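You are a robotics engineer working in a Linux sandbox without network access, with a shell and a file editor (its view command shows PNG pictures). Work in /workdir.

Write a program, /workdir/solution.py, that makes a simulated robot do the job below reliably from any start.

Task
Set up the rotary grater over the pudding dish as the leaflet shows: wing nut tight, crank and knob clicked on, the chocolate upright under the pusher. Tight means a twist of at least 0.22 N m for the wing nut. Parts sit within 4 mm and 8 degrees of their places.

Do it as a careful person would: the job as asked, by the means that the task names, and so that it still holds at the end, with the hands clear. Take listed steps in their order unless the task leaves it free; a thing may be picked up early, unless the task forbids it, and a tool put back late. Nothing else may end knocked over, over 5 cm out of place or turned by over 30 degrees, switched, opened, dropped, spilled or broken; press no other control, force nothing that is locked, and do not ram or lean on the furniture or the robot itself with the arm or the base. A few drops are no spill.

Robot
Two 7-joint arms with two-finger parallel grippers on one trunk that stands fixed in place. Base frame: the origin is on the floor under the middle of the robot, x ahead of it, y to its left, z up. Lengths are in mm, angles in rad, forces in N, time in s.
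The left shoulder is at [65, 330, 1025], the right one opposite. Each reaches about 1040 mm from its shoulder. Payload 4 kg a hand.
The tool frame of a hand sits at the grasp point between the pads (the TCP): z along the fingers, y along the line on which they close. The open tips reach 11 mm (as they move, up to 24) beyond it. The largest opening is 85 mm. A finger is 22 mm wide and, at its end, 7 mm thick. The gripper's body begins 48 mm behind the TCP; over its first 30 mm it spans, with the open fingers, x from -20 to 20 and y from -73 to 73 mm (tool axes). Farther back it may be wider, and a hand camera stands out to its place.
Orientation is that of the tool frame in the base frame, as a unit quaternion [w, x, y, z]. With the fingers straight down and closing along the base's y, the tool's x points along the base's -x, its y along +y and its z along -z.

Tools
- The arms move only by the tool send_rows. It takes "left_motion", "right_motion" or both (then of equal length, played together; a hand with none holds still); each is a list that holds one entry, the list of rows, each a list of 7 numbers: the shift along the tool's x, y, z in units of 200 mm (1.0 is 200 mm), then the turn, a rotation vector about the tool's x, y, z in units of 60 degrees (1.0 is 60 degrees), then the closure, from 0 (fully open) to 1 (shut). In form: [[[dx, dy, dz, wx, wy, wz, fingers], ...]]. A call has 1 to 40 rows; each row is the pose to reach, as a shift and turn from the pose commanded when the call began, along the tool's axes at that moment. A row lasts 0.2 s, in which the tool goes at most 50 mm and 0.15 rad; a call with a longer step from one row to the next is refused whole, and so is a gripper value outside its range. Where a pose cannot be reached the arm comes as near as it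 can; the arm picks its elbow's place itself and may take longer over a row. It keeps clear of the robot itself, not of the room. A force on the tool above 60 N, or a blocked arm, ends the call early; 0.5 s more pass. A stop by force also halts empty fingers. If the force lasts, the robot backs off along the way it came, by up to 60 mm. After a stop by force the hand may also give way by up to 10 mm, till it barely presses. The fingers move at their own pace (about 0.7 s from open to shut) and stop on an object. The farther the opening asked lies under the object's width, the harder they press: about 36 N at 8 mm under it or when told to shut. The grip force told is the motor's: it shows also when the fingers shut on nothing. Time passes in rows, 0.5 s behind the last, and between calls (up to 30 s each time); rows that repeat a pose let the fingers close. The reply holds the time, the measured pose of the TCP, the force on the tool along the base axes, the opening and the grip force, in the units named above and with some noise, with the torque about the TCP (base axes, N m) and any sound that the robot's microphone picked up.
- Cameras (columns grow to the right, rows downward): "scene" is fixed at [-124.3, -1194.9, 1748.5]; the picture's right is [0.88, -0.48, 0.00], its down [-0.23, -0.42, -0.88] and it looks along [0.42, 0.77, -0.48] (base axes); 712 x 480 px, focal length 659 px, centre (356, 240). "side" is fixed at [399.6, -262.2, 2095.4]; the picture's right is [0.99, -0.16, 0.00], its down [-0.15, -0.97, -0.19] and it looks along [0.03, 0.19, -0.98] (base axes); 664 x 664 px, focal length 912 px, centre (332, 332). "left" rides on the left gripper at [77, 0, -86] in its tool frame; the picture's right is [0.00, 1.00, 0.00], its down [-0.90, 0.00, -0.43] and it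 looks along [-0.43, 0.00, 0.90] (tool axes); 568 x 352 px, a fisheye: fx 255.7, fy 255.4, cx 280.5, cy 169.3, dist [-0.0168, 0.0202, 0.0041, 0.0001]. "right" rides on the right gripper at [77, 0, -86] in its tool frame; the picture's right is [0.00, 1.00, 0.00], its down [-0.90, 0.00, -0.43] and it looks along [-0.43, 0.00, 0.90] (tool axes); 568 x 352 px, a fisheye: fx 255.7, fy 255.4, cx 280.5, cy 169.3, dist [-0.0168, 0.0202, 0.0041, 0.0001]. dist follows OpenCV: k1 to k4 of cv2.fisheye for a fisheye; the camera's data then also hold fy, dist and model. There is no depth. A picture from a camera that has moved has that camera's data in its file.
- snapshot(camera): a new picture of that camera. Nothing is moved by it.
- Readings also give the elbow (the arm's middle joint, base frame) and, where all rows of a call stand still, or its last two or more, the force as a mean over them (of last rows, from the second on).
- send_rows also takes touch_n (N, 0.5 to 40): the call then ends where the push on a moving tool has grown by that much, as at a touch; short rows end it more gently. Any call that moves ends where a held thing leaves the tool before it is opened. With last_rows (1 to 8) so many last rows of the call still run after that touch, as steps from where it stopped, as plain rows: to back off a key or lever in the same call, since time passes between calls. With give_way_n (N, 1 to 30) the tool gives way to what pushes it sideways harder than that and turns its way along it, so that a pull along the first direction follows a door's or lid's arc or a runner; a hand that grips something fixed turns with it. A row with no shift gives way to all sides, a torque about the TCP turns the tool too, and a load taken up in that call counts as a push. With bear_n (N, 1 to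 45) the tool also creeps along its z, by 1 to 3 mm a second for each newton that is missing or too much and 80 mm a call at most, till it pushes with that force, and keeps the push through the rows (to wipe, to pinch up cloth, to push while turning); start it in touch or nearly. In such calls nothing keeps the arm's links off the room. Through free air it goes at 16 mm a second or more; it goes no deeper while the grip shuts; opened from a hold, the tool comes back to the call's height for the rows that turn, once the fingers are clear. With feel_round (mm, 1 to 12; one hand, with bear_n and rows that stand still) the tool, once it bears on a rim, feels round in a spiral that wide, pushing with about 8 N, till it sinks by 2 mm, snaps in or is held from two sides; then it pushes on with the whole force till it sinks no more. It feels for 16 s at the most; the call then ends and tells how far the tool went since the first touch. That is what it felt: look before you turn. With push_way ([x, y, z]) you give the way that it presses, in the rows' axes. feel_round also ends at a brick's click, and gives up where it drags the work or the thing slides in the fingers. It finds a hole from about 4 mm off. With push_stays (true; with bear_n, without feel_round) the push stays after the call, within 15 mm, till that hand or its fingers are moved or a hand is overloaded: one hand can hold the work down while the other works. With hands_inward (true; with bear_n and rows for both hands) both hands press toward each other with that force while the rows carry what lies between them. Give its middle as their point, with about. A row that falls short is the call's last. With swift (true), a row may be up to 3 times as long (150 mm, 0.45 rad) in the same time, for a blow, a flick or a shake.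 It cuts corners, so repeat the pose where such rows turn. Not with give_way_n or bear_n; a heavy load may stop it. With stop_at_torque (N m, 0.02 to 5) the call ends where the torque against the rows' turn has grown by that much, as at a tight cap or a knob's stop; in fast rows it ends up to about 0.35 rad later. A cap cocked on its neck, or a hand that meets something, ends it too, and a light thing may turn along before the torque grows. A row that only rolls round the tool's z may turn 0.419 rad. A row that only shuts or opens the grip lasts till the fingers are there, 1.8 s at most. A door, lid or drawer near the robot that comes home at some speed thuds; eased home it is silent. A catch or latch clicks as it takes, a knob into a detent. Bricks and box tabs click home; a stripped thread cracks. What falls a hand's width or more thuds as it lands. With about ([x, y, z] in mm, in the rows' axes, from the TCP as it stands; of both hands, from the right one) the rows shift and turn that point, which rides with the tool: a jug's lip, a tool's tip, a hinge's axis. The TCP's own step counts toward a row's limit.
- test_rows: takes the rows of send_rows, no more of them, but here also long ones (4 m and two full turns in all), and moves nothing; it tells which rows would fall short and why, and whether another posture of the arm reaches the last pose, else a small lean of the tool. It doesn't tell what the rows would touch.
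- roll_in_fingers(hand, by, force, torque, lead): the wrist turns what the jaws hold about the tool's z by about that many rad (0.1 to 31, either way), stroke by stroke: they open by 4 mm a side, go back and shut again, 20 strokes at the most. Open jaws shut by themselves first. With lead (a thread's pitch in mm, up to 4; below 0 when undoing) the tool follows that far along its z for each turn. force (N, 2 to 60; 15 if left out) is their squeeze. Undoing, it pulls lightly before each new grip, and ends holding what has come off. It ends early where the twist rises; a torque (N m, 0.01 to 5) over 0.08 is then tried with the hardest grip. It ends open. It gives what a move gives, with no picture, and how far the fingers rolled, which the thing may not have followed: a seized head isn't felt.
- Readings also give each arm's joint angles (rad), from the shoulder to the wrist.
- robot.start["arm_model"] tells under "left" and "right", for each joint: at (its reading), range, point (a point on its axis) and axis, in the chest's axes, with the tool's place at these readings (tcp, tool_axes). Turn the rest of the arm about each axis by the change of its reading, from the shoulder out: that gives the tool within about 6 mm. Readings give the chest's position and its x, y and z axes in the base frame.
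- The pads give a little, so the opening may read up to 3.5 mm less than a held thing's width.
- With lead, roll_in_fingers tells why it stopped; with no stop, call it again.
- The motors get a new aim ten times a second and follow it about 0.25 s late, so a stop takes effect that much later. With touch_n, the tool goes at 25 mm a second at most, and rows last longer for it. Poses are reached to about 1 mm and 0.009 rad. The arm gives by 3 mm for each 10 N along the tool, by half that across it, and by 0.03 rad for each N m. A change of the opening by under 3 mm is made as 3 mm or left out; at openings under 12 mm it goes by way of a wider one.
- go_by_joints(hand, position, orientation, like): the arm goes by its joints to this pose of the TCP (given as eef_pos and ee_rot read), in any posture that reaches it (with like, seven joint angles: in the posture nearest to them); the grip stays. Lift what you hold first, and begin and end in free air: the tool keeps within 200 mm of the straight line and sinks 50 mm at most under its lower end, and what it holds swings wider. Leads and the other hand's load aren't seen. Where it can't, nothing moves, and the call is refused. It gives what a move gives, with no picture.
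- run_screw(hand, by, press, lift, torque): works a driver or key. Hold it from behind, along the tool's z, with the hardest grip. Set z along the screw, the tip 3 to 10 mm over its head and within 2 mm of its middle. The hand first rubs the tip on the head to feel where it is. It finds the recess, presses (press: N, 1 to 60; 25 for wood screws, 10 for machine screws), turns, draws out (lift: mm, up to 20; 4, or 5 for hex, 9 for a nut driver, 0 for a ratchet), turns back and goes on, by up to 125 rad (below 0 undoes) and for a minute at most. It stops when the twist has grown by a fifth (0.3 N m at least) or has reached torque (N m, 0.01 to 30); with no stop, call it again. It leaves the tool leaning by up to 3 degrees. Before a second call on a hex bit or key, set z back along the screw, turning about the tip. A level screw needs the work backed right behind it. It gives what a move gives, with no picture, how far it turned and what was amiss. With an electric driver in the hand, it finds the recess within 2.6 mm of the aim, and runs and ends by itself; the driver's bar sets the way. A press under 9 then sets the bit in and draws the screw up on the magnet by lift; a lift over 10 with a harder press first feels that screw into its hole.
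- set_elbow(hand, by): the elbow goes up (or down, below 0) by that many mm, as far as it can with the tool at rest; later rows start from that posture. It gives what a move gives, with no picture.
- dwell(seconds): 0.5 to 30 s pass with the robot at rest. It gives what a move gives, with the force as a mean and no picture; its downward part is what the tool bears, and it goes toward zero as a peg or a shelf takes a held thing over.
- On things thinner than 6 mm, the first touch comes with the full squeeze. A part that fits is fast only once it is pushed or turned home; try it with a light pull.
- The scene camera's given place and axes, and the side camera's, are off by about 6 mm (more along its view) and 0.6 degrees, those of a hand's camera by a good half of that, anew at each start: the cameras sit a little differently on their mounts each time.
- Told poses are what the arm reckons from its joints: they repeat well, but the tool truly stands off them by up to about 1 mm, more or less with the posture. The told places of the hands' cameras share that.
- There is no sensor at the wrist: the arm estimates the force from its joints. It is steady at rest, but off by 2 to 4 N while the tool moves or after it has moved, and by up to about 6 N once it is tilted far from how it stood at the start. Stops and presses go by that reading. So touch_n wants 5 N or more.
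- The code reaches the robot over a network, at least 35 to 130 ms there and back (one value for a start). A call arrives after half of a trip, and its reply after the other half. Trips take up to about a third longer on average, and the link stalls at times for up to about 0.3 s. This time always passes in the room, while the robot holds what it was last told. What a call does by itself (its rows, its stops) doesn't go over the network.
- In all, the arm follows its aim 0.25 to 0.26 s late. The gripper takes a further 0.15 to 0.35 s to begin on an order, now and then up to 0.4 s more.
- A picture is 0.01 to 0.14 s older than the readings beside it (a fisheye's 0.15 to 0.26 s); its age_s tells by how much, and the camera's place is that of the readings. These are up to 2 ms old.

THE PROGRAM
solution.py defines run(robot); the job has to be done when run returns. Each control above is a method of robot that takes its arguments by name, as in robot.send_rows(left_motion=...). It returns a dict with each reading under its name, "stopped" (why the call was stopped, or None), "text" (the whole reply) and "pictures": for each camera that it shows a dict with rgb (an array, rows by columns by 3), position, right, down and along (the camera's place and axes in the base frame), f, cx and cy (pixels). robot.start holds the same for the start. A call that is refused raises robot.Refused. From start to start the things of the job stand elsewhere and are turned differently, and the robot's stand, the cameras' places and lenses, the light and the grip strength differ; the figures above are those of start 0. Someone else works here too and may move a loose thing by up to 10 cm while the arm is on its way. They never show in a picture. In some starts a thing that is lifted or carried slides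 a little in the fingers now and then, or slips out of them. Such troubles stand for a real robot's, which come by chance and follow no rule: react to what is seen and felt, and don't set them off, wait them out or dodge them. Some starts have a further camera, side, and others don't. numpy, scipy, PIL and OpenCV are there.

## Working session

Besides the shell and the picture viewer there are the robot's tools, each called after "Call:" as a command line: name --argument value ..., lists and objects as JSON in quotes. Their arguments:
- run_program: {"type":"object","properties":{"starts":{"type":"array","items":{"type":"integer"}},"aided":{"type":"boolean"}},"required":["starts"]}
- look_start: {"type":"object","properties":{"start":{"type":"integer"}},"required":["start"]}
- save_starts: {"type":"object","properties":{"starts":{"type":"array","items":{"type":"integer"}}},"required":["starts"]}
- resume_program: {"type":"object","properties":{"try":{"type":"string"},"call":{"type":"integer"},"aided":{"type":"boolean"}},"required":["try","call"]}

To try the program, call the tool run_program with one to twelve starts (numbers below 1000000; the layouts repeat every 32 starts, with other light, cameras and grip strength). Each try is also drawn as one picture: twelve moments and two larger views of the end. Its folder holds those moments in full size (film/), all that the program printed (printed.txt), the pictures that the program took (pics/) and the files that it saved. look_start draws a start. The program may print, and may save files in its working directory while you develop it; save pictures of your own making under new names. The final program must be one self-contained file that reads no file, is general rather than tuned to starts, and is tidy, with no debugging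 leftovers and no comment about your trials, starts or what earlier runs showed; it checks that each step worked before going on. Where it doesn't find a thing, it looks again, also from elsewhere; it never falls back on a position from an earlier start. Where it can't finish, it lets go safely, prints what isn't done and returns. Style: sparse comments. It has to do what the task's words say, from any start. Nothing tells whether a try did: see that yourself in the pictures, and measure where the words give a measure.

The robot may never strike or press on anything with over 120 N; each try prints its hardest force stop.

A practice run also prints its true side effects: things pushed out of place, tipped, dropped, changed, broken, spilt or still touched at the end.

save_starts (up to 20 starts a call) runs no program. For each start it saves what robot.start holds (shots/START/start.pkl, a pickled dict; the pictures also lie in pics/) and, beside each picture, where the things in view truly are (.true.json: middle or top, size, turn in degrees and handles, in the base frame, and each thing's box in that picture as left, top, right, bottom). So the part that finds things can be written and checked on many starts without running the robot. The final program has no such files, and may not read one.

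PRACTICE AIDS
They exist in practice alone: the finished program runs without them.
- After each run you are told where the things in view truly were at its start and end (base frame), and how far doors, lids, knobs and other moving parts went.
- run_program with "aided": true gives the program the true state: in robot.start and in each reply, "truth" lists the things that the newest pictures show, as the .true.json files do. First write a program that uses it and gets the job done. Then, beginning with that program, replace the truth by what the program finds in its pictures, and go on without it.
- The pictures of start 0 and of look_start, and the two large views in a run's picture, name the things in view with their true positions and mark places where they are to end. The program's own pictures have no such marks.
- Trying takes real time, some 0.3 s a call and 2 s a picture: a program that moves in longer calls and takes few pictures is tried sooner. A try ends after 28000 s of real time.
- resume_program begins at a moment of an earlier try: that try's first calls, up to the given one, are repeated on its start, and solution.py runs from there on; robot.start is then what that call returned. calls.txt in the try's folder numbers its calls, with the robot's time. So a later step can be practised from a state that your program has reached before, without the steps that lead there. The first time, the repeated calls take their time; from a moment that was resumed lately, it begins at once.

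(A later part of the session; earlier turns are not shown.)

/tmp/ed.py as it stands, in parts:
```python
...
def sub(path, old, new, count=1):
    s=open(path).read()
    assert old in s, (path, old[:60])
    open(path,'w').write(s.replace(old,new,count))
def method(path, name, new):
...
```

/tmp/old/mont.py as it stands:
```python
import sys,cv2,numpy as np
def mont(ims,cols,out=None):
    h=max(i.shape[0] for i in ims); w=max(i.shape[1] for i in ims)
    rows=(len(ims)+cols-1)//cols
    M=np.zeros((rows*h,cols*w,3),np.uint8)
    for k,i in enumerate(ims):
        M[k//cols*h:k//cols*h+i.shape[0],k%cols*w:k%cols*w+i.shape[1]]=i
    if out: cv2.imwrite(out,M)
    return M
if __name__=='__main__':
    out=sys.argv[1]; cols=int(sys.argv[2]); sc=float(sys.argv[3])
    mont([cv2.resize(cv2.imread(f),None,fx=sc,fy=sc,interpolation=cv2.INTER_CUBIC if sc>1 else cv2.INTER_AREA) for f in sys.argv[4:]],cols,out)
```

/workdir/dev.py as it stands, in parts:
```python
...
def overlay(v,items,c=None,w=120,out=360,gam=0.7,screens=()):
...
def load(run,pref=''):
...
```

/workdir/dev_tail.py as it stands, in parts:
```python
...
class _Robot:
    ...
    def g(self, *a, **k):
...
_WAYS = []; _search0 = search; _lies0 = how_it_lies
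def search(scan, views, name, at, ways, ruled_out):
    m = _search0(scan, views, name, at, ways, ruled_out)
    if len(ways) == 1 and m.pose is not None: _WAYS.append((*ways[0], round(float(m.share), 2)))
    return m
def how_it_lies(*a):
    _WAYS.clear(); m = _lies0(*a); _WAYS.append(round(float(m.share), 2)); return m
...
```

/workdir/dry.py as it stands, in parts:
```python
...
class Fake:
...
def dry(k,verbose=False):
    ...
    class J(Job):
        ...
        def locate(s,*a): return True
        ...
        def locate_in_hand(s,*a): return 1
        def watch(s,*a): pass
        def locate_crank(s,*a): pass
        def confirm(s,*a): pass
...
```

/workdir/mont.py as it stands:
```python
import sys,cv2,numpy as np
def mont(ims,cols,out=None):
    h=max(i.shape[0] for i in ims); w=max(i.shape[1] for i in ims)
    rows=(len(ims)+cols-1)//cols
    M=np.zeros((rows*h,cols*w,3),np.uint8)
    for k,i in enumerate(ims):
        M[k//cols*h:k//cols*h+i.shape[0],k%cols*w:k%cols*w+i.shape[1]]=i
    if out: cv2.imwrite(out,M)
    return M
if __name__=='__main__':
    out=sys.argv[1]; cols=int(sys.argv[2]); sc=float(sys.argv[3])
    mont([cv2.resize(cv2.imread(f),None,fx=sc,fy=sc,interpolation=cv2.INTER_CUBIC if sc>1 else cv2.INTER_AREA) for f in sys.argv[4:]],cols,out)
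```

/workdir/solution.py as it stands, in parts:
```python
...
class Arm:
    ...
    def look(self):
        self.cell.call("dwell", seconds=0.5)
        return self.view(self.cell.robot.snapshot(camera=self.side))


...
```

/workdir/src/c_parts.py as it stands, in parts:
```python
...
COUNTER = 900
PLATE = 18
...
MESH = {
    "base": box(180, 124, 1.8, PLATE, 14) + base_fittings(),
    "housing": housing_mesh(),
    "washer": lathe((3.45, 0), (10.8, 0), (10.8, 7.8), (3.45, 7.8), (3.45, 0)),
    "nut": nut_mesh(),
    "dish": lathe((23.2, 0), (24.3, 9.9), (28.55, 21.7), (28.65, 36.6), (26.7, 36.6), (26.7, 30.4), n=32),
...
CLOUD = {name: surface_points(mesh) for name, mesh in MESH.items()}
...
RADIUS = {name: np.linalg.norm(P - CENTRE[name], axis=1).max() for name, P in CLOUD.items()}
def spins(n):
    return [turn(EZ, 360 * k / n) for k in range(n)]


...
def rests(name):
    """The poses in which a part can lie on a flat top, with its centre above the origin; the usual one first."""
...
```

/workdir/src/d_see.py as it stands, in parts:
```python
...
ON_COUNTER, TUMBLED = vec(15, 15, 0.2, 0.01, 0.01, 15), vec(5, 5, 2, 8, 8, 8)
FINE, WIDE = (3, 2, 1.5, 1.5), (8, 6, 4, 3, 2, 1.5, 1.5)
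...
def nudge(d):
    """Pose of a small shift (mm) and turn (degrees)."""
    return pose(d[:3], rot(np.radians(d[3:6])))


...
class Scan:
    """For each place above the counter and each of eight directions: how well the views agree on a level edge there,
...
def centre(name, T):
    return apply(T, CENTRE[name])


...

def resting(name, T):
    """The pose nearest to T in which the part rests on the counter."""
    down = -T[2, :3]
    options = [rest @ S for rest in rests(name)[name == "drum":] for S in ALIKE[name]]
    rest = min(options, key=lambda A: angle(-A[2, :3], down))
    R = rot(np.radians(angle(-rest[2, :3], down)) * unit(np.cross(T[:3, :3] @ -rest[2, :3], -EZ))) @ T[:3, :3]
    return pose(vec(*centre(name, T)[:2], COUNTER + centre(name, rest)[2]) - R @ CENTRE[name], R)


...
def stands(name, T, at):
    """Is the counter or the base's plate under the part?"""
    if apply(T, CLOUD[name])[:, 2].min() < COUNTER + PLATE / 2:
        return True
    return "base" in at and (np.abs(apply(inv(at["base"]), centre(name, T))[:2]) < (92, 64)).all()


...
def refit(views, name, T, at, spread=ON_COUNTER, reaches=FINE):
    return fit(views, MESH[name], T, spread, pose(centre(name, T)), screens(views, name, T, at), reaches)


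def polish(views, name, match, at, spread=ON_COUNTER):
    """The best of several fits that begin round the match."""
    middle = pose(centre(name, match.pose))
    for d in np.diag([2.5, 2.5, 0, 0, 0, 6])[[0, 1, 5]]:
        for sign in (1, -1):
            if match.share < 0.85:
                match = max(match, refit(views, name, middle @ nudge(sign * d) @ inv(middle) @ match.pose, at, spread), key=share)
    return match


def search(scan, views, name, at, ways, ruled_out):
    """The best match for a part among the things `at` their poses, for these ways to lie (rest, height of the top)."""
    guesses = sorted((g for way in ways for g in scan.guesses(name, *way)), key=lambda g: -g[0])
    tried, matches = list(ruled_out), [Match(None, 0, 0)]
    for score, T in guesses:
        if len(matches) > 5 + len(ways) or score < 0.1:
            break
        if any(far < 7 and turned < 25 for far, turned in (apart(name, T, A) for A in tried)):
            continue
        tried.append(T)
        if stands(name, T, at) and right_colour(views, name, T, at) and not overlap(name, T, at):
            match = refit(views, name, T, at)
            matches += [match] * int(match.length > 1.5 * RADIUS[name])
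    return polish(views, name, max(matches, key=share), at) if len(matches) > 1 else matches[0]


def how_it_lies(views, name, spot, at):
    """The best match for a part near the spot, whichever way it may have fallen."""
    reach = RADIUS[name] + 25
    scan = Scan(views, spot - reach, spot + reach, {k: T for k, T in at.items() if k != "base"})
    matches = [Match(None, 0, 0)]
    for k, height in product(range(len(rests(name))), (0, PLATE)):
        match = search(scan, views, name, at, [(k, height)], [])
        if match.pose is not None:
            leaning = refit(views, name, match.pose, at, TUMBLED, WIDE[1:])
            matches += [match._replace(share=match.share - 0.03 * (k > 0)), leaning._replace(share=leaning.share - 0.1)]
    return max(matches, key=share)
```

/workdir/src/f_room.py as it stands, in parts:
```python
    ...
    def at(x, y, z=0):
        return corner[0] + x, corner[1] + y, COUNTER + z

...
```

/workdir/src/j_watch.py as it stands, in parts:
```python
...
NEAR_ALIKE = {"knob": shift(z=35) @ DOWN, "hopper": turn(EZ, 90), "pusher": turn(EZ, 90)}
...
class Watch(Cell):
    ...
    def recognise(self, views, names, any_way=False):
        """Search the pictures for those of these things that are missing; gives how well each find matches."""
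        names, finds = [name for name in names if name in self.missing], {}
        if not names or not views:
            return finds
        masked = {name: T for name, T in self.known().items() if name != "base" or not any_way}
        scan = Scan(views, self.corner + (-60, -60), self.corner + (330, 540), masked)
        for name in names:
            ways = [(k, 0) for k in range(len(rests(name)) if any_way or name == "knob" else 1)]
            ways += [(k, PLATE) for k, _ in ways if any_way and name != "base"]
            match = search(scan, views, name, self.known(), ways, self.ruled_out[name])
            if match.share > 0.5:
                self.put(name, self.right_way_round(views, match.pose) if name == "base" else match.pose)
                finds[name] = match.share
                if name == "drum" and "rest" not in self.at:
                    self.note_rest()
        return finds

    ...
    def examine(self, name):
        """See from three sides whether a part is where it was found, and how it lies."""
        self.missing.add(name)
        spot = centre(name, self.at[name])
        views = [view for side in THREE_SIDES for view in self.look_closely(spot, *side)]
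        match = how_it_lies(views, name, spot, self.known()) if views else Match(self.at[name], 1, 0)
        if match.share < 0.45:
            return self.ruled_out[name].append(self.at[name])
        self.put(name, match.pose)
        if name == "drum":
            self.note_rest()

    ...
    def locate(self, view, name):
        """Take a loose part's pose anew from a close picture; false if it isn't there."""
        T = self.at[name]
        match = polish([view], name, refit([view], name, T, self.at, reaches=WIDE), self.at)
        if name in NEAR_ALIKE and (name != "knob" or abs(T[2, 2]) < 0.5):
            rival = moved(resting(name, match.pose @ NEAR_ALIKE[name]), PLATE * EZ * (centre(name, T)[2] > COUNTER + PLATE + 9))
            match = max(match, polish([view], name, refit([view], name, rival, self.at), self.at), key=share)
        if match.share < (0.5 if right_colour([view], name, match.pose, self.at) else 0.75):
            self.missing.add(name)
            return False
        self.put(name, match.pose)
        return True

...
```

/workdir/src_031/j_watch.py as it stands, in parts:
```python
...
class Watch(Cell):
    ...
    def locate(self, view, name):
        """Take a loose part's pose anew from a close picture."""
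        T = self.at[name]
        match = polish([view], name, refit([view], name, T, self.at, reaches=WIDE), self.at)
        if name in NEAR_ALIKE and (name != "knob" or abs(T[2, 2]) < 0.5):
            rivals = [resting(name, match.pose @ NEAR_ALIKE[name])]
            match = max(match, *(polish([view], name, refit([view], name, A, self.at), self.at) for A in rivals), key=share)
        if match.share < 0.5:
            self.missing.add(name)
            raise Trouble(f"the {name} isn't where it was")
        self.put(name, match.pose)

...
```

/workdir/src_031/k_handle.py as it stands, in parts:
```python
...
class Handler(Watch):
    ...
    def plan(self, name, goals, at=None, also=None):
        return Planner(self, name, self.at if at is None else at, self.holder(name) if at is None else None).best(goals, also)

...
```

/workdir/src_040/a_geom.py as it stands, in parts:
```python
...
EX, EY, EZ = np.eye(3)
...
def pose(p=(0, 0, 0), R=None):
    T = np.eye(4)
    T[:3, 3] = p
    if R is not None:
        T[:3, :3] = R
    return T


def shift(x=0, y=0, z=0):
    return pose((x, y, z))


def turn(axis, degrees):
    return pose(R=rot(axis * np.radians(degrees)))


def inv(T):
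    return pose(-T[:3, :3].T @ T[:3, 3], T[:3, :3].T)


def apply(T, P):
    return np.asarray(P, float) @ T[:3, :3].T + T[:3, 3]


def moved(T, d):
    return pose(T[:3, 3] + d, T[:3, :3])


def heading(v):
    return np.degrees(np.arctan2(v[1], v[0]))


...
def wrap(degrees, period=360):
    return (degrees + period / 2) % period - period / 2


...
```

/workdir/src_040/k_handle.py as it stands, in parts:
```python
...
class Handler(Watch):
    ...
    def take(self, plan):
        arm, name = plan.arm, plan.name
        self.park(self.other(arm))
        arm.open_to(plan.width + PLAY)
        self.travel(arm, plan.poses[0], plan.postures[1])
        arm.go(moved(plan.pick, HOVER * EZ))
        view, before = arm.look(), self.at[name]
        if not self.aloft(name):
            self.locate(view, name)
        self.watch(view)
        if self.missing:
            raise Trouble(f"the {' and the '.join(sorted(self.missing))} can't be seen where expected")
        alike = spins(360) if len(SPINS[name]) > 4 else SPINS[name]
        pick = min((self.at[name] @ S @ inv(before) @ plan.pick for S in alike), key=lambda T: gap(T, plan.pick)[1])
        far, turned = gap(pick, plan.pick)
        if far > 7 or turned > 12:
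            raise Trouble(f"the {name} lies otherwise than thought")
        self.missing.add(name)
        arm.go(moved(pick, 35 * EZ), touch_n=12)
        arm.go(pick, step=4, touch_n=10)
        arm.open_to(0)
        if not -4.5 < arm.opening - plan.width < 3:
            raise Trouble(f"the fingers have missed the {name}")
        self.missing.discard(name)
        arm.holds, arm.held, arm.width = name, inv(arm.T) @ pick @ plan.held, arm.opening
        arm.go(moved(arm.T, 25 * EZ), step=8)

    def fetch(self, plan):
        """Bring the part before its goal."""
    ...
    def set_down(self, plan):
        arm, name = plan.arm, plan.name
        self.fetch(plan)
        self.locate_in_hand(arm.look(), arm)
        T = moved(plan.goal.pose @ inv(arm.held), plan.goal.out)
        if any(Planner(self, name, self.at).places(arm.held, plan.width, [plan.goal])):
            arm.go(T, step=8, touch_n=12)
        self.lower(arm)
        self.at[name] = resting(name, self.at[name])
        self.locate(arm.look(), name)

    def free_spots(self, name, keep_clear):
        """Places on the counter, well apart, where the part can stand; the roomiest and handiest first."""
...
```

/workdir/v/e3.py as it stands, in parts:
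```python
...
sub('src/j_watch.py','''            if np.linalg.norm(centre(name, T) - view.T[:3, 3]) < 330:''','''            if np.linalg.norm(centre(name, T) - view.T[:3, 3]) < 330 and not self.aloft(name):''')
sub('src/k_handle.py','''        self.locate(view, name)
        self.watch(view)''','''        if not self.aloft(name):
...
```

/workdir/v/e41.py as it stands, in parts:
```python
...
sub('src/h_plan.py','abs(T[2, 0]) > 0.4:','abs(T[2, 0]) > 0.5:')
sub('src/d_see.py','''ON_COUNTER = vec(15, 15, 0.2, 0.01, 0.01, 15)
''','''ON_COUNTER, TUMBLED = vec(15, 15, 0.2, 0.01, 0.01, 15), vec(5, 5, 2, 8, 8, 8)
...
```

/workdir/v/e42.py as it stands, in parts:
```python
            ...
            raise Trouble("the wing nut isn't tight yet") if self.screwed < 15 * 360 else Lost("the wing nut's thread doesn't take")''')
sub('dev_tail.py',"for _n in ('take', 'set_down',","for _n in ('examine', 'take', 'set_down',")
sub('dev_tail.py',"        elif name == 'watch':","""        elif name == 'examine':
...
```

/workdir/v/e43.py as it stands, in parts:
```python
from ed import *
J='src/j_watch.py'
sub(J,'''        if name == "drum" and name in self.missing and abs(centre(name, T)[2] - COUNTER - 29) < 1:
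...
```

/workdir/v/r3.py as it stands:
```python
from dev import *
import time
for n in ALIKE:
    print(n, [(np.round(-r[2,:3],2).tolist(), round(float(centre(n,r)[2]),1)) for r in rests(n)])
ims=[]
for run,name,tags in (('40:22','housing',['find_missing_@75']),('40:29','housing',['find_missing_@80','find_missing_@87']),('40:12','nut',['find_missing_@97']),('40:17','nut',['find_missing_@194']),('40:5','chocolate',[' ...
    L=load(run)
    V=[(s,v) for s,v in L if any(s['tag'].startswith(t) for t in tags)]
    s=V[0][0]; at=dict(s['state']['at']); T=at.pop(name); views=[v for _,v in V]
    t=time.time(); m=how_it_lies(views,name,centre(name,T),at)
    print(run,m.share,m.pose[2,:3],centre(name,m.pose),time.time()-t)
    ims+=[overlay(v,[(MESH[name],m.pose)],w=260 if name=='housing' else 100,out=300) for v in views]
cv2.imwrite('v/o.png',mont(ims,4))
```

View /workdir/v/o.png

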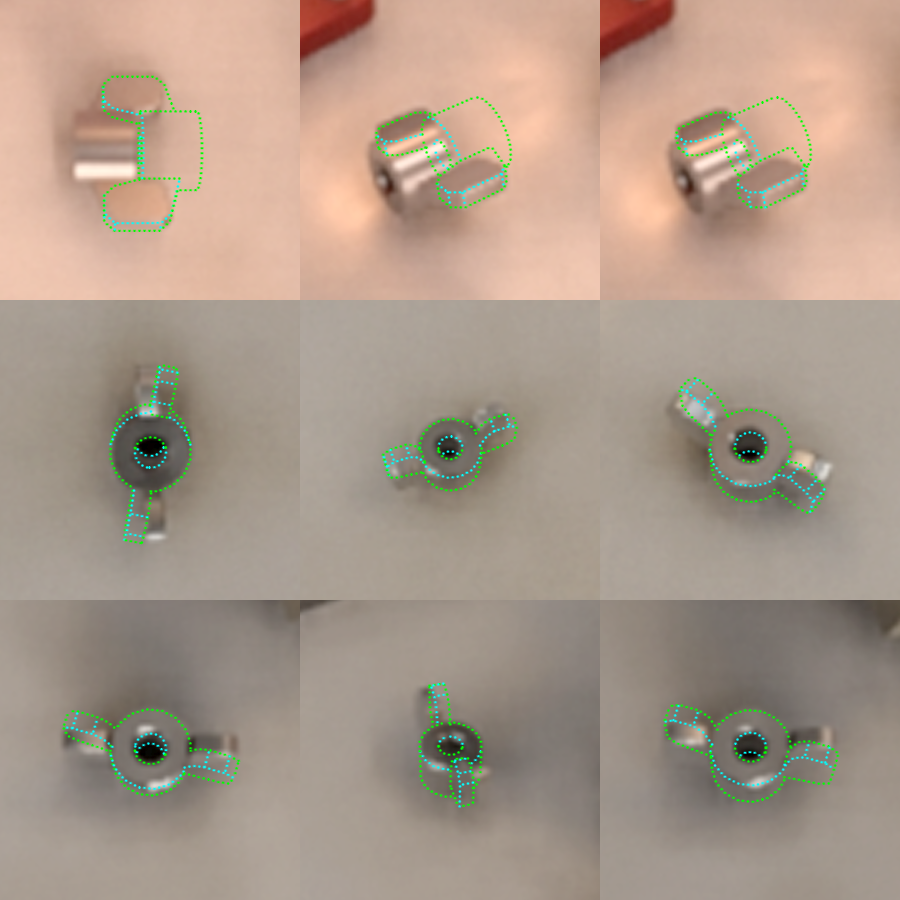

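```bash
cd /workdir && cat > v/e45.py <<'E'
from ed import *
D='src/d_see.py'
method(D,'polish','''
def polish(views, name, match, at, spread=ON_COUNTER):
    """The best of several fits that begin round the match."""
    middle, steps = pose(centre(name, match.pose)), np.diag([2.5, 2.5, 0, 0, 0, 6])
    for d, sign in product([steps[0], steps[1], steps[5]] + [2.3 * steps[5]] * (name == "nut"), (1, -1)):
        if match.share < 0.85:
            match = max(match, refit(views, name, middle @ nudge(sign * d) @ inv(middle) @ match.pose, at, spread), key=share)
    return match
''')
sub(D,'def search(scan, views, name, at, ways, ruled_out):','def search(scan, views, name, at, ways, ruled_out, tries):')
sub(D,'if len(matches) > 5 + len(ways) or score < 0.1:','if len(matches) > tries or score < 0.1:')
sub(D,'[(k, height)], [])','[(k, height)], [], max(5, 400 / RADIUS[name]))')
sub('src/j_watch.py','ways, self.ruled_out[name])','ways, self.ruled_out[name], 5 + len(ways))')
sub('dev_tail.py','''def search(scan, views, name, at, ways, ruled_out):
    m = _search0(scan, views, name, at, ways, ruled_out)''','''def search(scan, views, name, at, ways, ruled_out, tries):
    m = _search0(scan, views, name, at, ways, ruled_out, tries)''')
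E
./py v/e45.py; cat > v/r5.py <<'E'
from dev import *
import time
name='nut'
for s0 in sys.argv[1:]:
    L=load('41:'+s0,'examine_'+name)
    for i in range(0,len(L)-2):
        G=L[i:i+3]
        if i%3: continue
        s=G[0][0]; at=dict(s['state']['at']); T=at.pop(name); views=[v for _,v in G]
        t0=time.time(); m=how_it_lies(views,name,centre(name,T),at)
        t=[t for g,_ in G for t in g['truth'] if name in t['name']]
        if m.pose is None or not t: print(s0,s['tag'],'none',round(m.share,2)); continue
        t=t[-1]
        print(s0,s['tag'],round(m.share,2),m.pose[2,:3],'err',apply(m.pose,(0,0,9.35))-t['centre'],'tilt',t['tilt'],'dyaw',round(wrap(heading(m.pose[:3,0])-t['yaw'],180)),f'{time.time()-t0:.0f}s',flush=True)
E
(./py v/r5.py 7 1 4 > v/a.txt & ./py v/r5.py 10 14 21 > v/b.txt; wait); cat v/a.txt v/b.txt
```

```text
7 examine_nut@50 0.72 [ 0. -0.  1.] err [-1.33 -0.38  0.34] tilt 0 dyaw -1 9s
7 examine_nut@179 0.8 [-0.  0.  1.] err [ 0.   -0.45  0.54] tilt 0 dyaw 1 11s
7 examine_nut@399 0.45 [-0.38 -0.93 -0.  ] err [-1.19 -5.72 -0.01] tilt 90 dyaw 0 13s
7 examine_nut@536 0.84 [ 0. -0.  1.] err [-0.54 -0.19  0.43] tilt 0 dyaw 0 14s
1 examine_nut@51 0.75 [ 0. -0.  1.] err [0.15 0.58 0.35] tilt 0 dyaw 0 10s
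1 examine_nut@242 none 0
1 examine_nut@259 0.34 [-0.38 -0.93 -0.  ] err [-79.5  -82.89  -1.  ] tilt 0 dyaw -65 7s
1 examine_nut@289 0.4 [ 0.38 -0.93  0.  ] err [-80.67 -80.58  -1.  ] tilt 0 dyaw -30 7s
1 examine_nut@302 0.38 [ 0. -0. -1.] err [-191.98 -446.95    0.34] tilt 0 dyaw 13 8s
1 examine_nut@322 0.42 [-0.  0. -1.] err [-149.99 -421.99    0.35] tilt 0 dyaw -8 4s
1 examine_nut@332 none 0
1 examine_nut@345 0.33 [-0.  0.  1.] err [-176.73 -381.39    0.33] tilt 0 dyaw 87 7s
1 examine_nut@373 0.44 [-0.   -0.76 -0.65] err [-156.08 -416.9    -1.64] tilt 0 dyaw 9 3s
1 examine_nut@383 0.61 [-0.  0. -1.] err [-152.87 -424.47    0.35] tilt 0 dyaw 5 5s
1 examine_nut@393 0.7 [ 0. -0.  1.] err [-1.32 -0.23  0.26] tilt 0 dyaw 1 8s
1 examine_nut@658 0.73 [ 0. -0.  1.] err [-0.68  1.68  0.39] tilt 0 dyaw 0 9s
4 examine_nut@49 0.68 [ 0. -0.  1.] err [-0.31 -0.43  0.35] tilt 0 dyaw 2 6s
10 examine_nut@46 0.76 [0. 0. 1.] err [-0.03 -0.85  0.37] tilt 0 dyaw 0 5s
10 examine_nut@200 0.78 [0. 0. 1.] err [-0.02 -0.68  0.38] tilt 0 dyaw 0 8s
10 examine_nut@341 0.78 [ 0. -0.  1.] err [-0.47 -0.01  0.53] tilt 0 dyaw 0 6s
10 examine_nut@497 0.73 [ 0. -0.  1.] err [ 0.29 -1.2   0.43] tilt 0 dyaw 1 9s
14 examine_nut@48 0.73 [-0. -0.  1.] err [-0.3   0.39  0.41] tilt 0 dyaw 0 11s
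14 examine_nut@163 0.3 [ 0.   -0.76 -0.65] err [104.6  170.41  -1.69] tilt 0 dyaw -72 6s
14 examine_nut@181 0.36 [ 0.   -0.76 -0.65] err [ 48.41 170.07  -1.66] tilt 0 dyaw -89 9s
14 examine_nut@202 0.48 [-0.   -0.76 -0.65] err [ 39.59 169.02  -1.65] tilt 0 dyaw 87 7s
14 examine_nut@212 0.73 [ 0. -0.  1.] err [-0.41 -0.26  0.45] tilt 0 dyaw 0 12s
14 examine_nut@263 0.76 [ 0. -0.  1.] err [0.4  0.05 0.39] tilt 0 dyaw 1 8s
14 examine_nut@410 0.77 [ 0. -0.  1.] err [-0.2   0.11  0.41] tilt 0 dyaw 0 8s
14 examine_nut@560 0.76 [ 0. -0.  1.] err [-0.23  0.15  0.5 ] tilt 0 dyaw -1 8s
21 examine_nut@46 0.69 [-0.  0.  1.] err [-2.04 -0.36  0.31] tilt 0 dyaw 1 9s
21 examine_nut@154 0.58 [-0.  0.  1.] err [-0.33 -0.34  0.3 ] tilt 0 dyaw 0 6s
21 examine_nut@204 0.65 [-0. -0.  1.] err [-2.22  0.14  0.34] tilt 0 dyaw -1 8s
21 examine_nut@354 0.56 [-0. -0.  1.] err [-1.34 -0.43  0.34] tilt 0 dyaw -5 7s
21 examine_nut@490 0.62 [-0.38 -0.93 -0.  ] err [-1.73 -0.12 -0.08] tilt 90 dyaw -2 9s
```

```bash
cd /workdir && cat > v/r4.py <<'E'
from dev import *
ims=[]
name='nut'
for run,frm in (('41:7',399),('41:1',383),('41:14',202)):
    L=[(s,v) for s,v in load(run,'examine_'+name) if s['state']['n']>=frm][:3]
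    s=L[0][0]; at=dict(s['state']['at']); T=at.pop(name); views=[v for _,v in L]
    m=how_it_lies(views,name,centre(name,T),at)
    if run=='41:7':
        A=m.pose@shift(z=12)@turn(EY,180)@shift(z=-12); 
        for B in (A,resting(name,A),resting(name,m.pose@shift(z=12)@turn(EX,180)@shift(z=-12))):
            mm=polish(views,name,refit(views,name,B,at),at); print(mm.share,mm.pose[2,:3],apply(mm.pose,(0,0,9.35)),[round(refit([v],name,mm.pose,at).share,2) for v in views])
            if mm.share>m.share-0.1 and abs(apply(mm.pose,(0,0,9.35))[1]+118)<2: m=mm
    print(run,[x['tag'] for x,_ in L],m.share,m.length,m.pose[2,:3],centre(name,m.pose))
    ims+=[overlay(v,[(MESH[name],m.pose)],w=90,out=300) for v in views]
cv2.imwrite('v/o.png',mont(ims,3))
E
./py v/r4.py
```

```text
0.7110834371108345 [ 0.38 -0.93 -0.  ] [ 452.89 -118.07  907.93] [np.float64(0.68), np.float64(0.64), np.float64(0.64)]
0.6835496023440771 [ 0.38 -0.93 -0.  ] [ 452.83 -118.06  907.93] [np.float64(0.66), np.float64(0.64), np.float64(0.64)]
0.7094370860927154 [-0.38  0.93 -0.  ] [ 452.96 -118.09  907.86] [np.float64(0.7), np.float64(0.61), np.float64(0.59)]
41:7 ['examine_nut@399', 'examine_nut@405', 'examine_nut@409'] 0.7094370860927154 215.0 [-0.38  0.93 -0.  ] [ 452.97 -116.05  907.86]
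41:1 ['examine_nut@383', 'examine_nut@386', 'examine_nut@389'] 0.6104494382022472 51.0 [-0.  0. -1.] [ 401.13 -341.47  911.39]
41:14 ['examine_nut@202', 'examine_nut@205', 'examine_nut@208'] 0.4812359550561799 40.0 [-0.   -0.76 -0.65] [487.52 -67.54 908.68]
```

View /workdir/v/o.png

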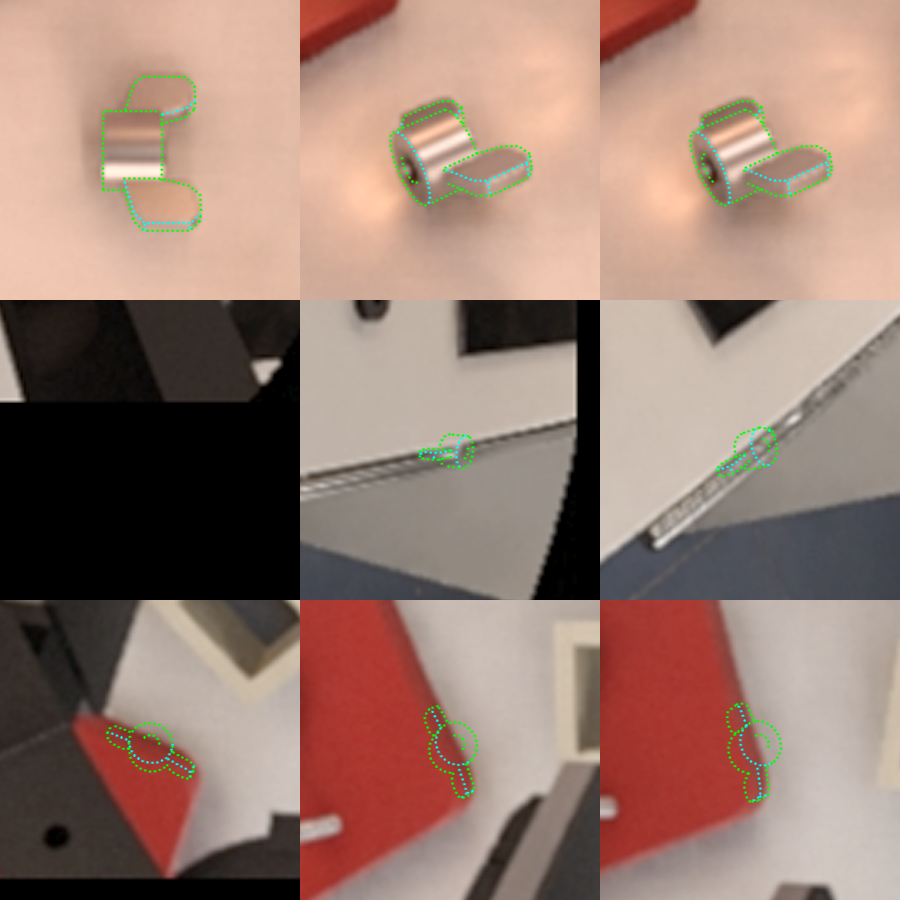

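```bash
cd /workdir && cat > v/e46.py <<'E'
from ed import *
D='src/d_see.py'
method(D,'how_it_lies','''
def how_it_lies(views, name, spot, at):
    """The best match for a part near the spot, whichever way it may have fallen."""
    reach = RADIUS[name] + 25
    scan = Scan(views, spot - reach, spot + reach, {k: T for k, T in at.items() if k != "base"})
    ways = product(range(len(rests(name))), (0, PLATE))
    matches = [search(scan, views, name, at, [way], [], max(5, 400 / RADIUS[name])) for way in ways]
    T = max(matches, key=share).pose
    if T is None:
        return matches[0]
    middle = pose(apply(T, (CLOUD[name].min(0) + CLOUD[name].max(0)) / 2))
    for S in spins(8)[1:]:
        matches.append(polish(views, name, refit(views, name, middle @ S @ inv(middle) @ T, at, reaches=WIDE), at))
    best = sorted((match for match in matches if match.share), key=share)[-3:]
    leaning = [refit(views, name, match.pose, at, TUMBLED, WIDE[1:]) for match in best]
    return max(best + [match._replace(share=match.share - 0.1) for match in leaning], key=share)
''')
E
./py v/e46.py;  cat > v/r6.py <<'E'
from dev import *
import time
for run,name,frm in (('41:7','nut',399),('41:21','nut',490),('41:21','nut',354),('41:1','housing',190),('41:4','chocolate',85)):
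    G=[(s,v) for s,v in load(run,'examine_'+name) if s['state']['n']>=frm][:3]
    s=G[0][0]; at=dict(s['state']['at']); T=at.pop(name); views=[v for _,v in G]
    t0=time.time(); m=how_it_lies(views,name,centre(name,T),at)
    t=[t for g,_ in G for t in g['truth'] if name in t['name']][-1]
    print(run,s['tag'],round(m.share,2),m.pose[2,:3],'err',apply(m.pose,(CLOUD[name].min(0) + CLOUD[name].max(0)) / 2)-t['centre'],'tilt',t['tilt'],'dyaw',round(wrap(heading(m.pose[:3,0])-t['yaw'],180)),f'{time.time()-t0:.0f}s',flush=True)
E
./py v/r6.py; ./py v/r3.py | tail -5
```

```text
41:7 examine_nut@399 0.48 [-0.38 -0.93 -0.  ] err [-1.19 -5.72 -0.01] tilt 90 dyaw 0 15s
41:21 examine_nut@490 0.65 [-0.38 -0.93 -0.  ] err [-1.73 -0.12 -0.08] tilt 90 dyaw -2 10s
41:21 examine_nut@354 0.67 [-0. -0.  1.] err [-1.26 -0.4   0.25] tilt 0 dyaw 0 9s
41:1 examine_housing@193 0.64 [-0.97  0.04  0.26] err [0.4  1.68 0.65] tilt 76 dyaw -4 31s
41:4 examine_chocolate@92 0.55 [ 0. -1. -0.] err [-0.12  0.33  0.18] tilt 90 dyaw 0 3s
40:22 0.6550230165177364 [-0.97  0.04  0.26] [404.19 130.14 931.01] 25.471726417541504
40:29 0.6396132252027446 [-0.97  0.06  0.23] [454.65  54.47 930.76] 23.97829031944275
40:12 0.7720403022670027 [ 0. -0. -1.] [623.19  59.37 911.39] 4.9828941822052
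40:17 0.6616102683780629 [-0.38 -0.93  0.  ] [ 605.85 -164.69  908.  ] 8.009034633636475
40:5 0.8569299552906111 [ 0. -1.  0.] [678.14  35.95 911.19] 3.638605833053589
```

```bash
cd /workdir && cat > v/e47.py <<'E'
from ed import *
D='src/d_see.py'
sub(D,'''    middle = pose(apply(T, (CLOUD[name].min(0) + CLOUD[name].max(0)) / 2))
    for S in spins(8)[1:]:
        matches.append(polish(views, name, refit(views, name, middle @ S @ inv(middle) @ T, at, reaches=WIDE), at))
''','''    middle = pose((CLOUD[name].min(0) + CLOUD[name].max(0)) / 2)
    for axis, degrees in product((EX, EY, EZ), (90, 180, 270)):
        rival = resting(name, T @ middle @ turn(axis, degrees) @ inv(middle), top_under(name, T))
        matches.append(polish(views, name, refit(views, name, rival, at, reaches=WIDE), at))
''')
sub(D,'''def resting(name, T):
    """The pose nearest to T in which the part rests on the counter."""''','''def top_under(name, T):
    return COUNTER + PLATE * (apply(T, CLOUD[name])[:, 2].min() > COUNTER + PLATE / 2)


def resting(name, T, top=COUNTER):
    """The pose nearest to T in which the part rests on a top so high."""''')
sub(D,'COUNTER + centre(name, rest)[2]) - R','top + centre(name, rest)[2]) - R')
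sub(D,'''    if apply(T, CLOUD[name])[:, 2].min() < COUNTER + PLATE / 2:
        return True''','''    if top_under(name, T) == COUNTER:
        return True''')
sub('src/j_watch.py','''moved(resting(name, match.pose @ NEAR_ALIKE[name]), PLATE * EZ * (centre(name, T)[2] > COUNTER + PLATE + 9))''','''resting(name, match.pose @ NEAR_ALIKE[name], top_under(name, T))''')
E
./py v/e47.py; ./py v/r6.py & ./py v/r3.py | tail -5; wait
```

```text
41:7 examine_nut@399 0.69 [-0.38  0.93  0.  ] err [-1.07 -0.04 -0.02] tilt 90 dyaw -1 18s
41:21 examine_nut@490 0.66 [0.38 0.93 0.  ] err [-1.45 -0.36 -0.06] tilt 90 dyaw 1 12s
41:21 examine_nut@354 0.66 [-0. -0.  1.] err [-1.27 -0.41  0.27] tilt 0 dyaw 0 11s
40:22 0.6550230165177364 [-0.97  0.04  0.26] [404.19 130.14 931.01] 29.951722860336304
40:29 0.6396132252027446 [-0.97  0.06  0.23] [454.65  54.47 930.76] 49.65519189834595
40:12 0.7594458438287155 [-0.  0. -1.] [623.18  59.35 911.39] 6.6348748207092285
40:17 0.6670574443141852 [ 0.38  0.93 -0.  ] [ 605.88 -164.58  908.  ] 11.478193044662476
40:5 0.8710879284649777 [ 0. -1. -0.] [678.13  35.93 911.19] 5.822727918624878
41:1 examine_housing@193 0.64 [-0.97  0.04  0.26] err [0.4  1.68 0.65] tilt 76 dyaw -4 67s
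41:4 examine_chocolate@92 0.55 [-0. -1.  0.] err [-0.13  0.33  0.2 ] tilt 90 dyaw 0 3s
```

```bash
cd /workdir && cat > v/e48.py <<'E'
from ed import *
sub('src/j_watch.py','if match.share < 0.45:\n            return self.ruled_out','if match.share < 0.5:\n            return self.ruled_out')
sub('src/k_handle.py','''        arm, name = plan.arm, plan.name
        self.fetch(plan)
        self.locate_in_hand''','''        arm, name = plan.arm, plan.name
        turned_over = name != "knob" and abs(plan.goal.pose[2, 2] - self.at[name][2, 2]) > 0.4
        self.fetch(plan)
        self.locate_in_hand''')
sub('src/k_handle.py','''        self.locate(arm.look(), name)

''','''        self.examine(name) if turned_over else self.locate(arm.look(), name)

''')
sub('dry.py',"        def watch(s,*a): pass","        def watch(s,*a): pass\n        def examine(s,*a): pass")
E
./py v/e48.py; sed -n '/def examine/,/def locate(/p' src/j_watch.py; ./py dry.py 7 | cut -c1-200; ./mk.sh; cat exp_fall.py >> solution.py
```

```text
    def examine(self, name):
        """See from three sides whether a part is where it was found, and how it lies."""
        self.missing.add(name)
        spot = centre(name, self.at[name])
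        views = [view for side in THREE_SIDES for view in self.look_closely(spot, *side)]
        match = how_it_lies(views, name, spot, self.known()) if views else Match(self.at[name], 1, 0)
        if match.share < 0.5:
            return self.ruled_out[name].append(self.at[name])
        self.put(name, match.pose)
        if name == "drum":
            self.note_rest()

    def find_missing(self):
        """Look for the missing things round where they were, then all over the counter."""
        spots = [centre(name, self.at[name])[:2] - self.corner for name in self.missing & set(self.at)]
        near = [(*np.clip(p + (0, 45 * np.sign(yaw)), 0, (260, 480)), yaw) for p in spots for yaw in (-70, 0, 70)]
        arm = self.left if near and self.parked(self.right) else self.right
        rounds = [(arm, near), (self.other(arm), near), (self.right, SURVEY), (self.left, [(x, y, -yaw) for x, y, yaw in SURVEY])]
        views = []
        for arm, stops in rounds:
            if self.missing and stops:
                views = self.survey(arm, stops) + views[:6]
                for any_way in (False, True, True):
                    for name in self.recognise(views, LARGE + SMALL, any_way):
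                        self.check_find(name) if name == "base" else self.examine(name)
        self.ruled_out.clear()

    def locate(self, view, name):
== 7 55s 341 houL | wasR | **LAY chocolate r c14 w22 lean 10/10 up[0. 0. 1.]** | **LAY pusher l c15 w26 lean 20/20 up[0. 0. 1.]** | **LAY nut l c21 w16 lean 0/0 up[0. 0. 1.]** | nutL | tightR45 | disL
```

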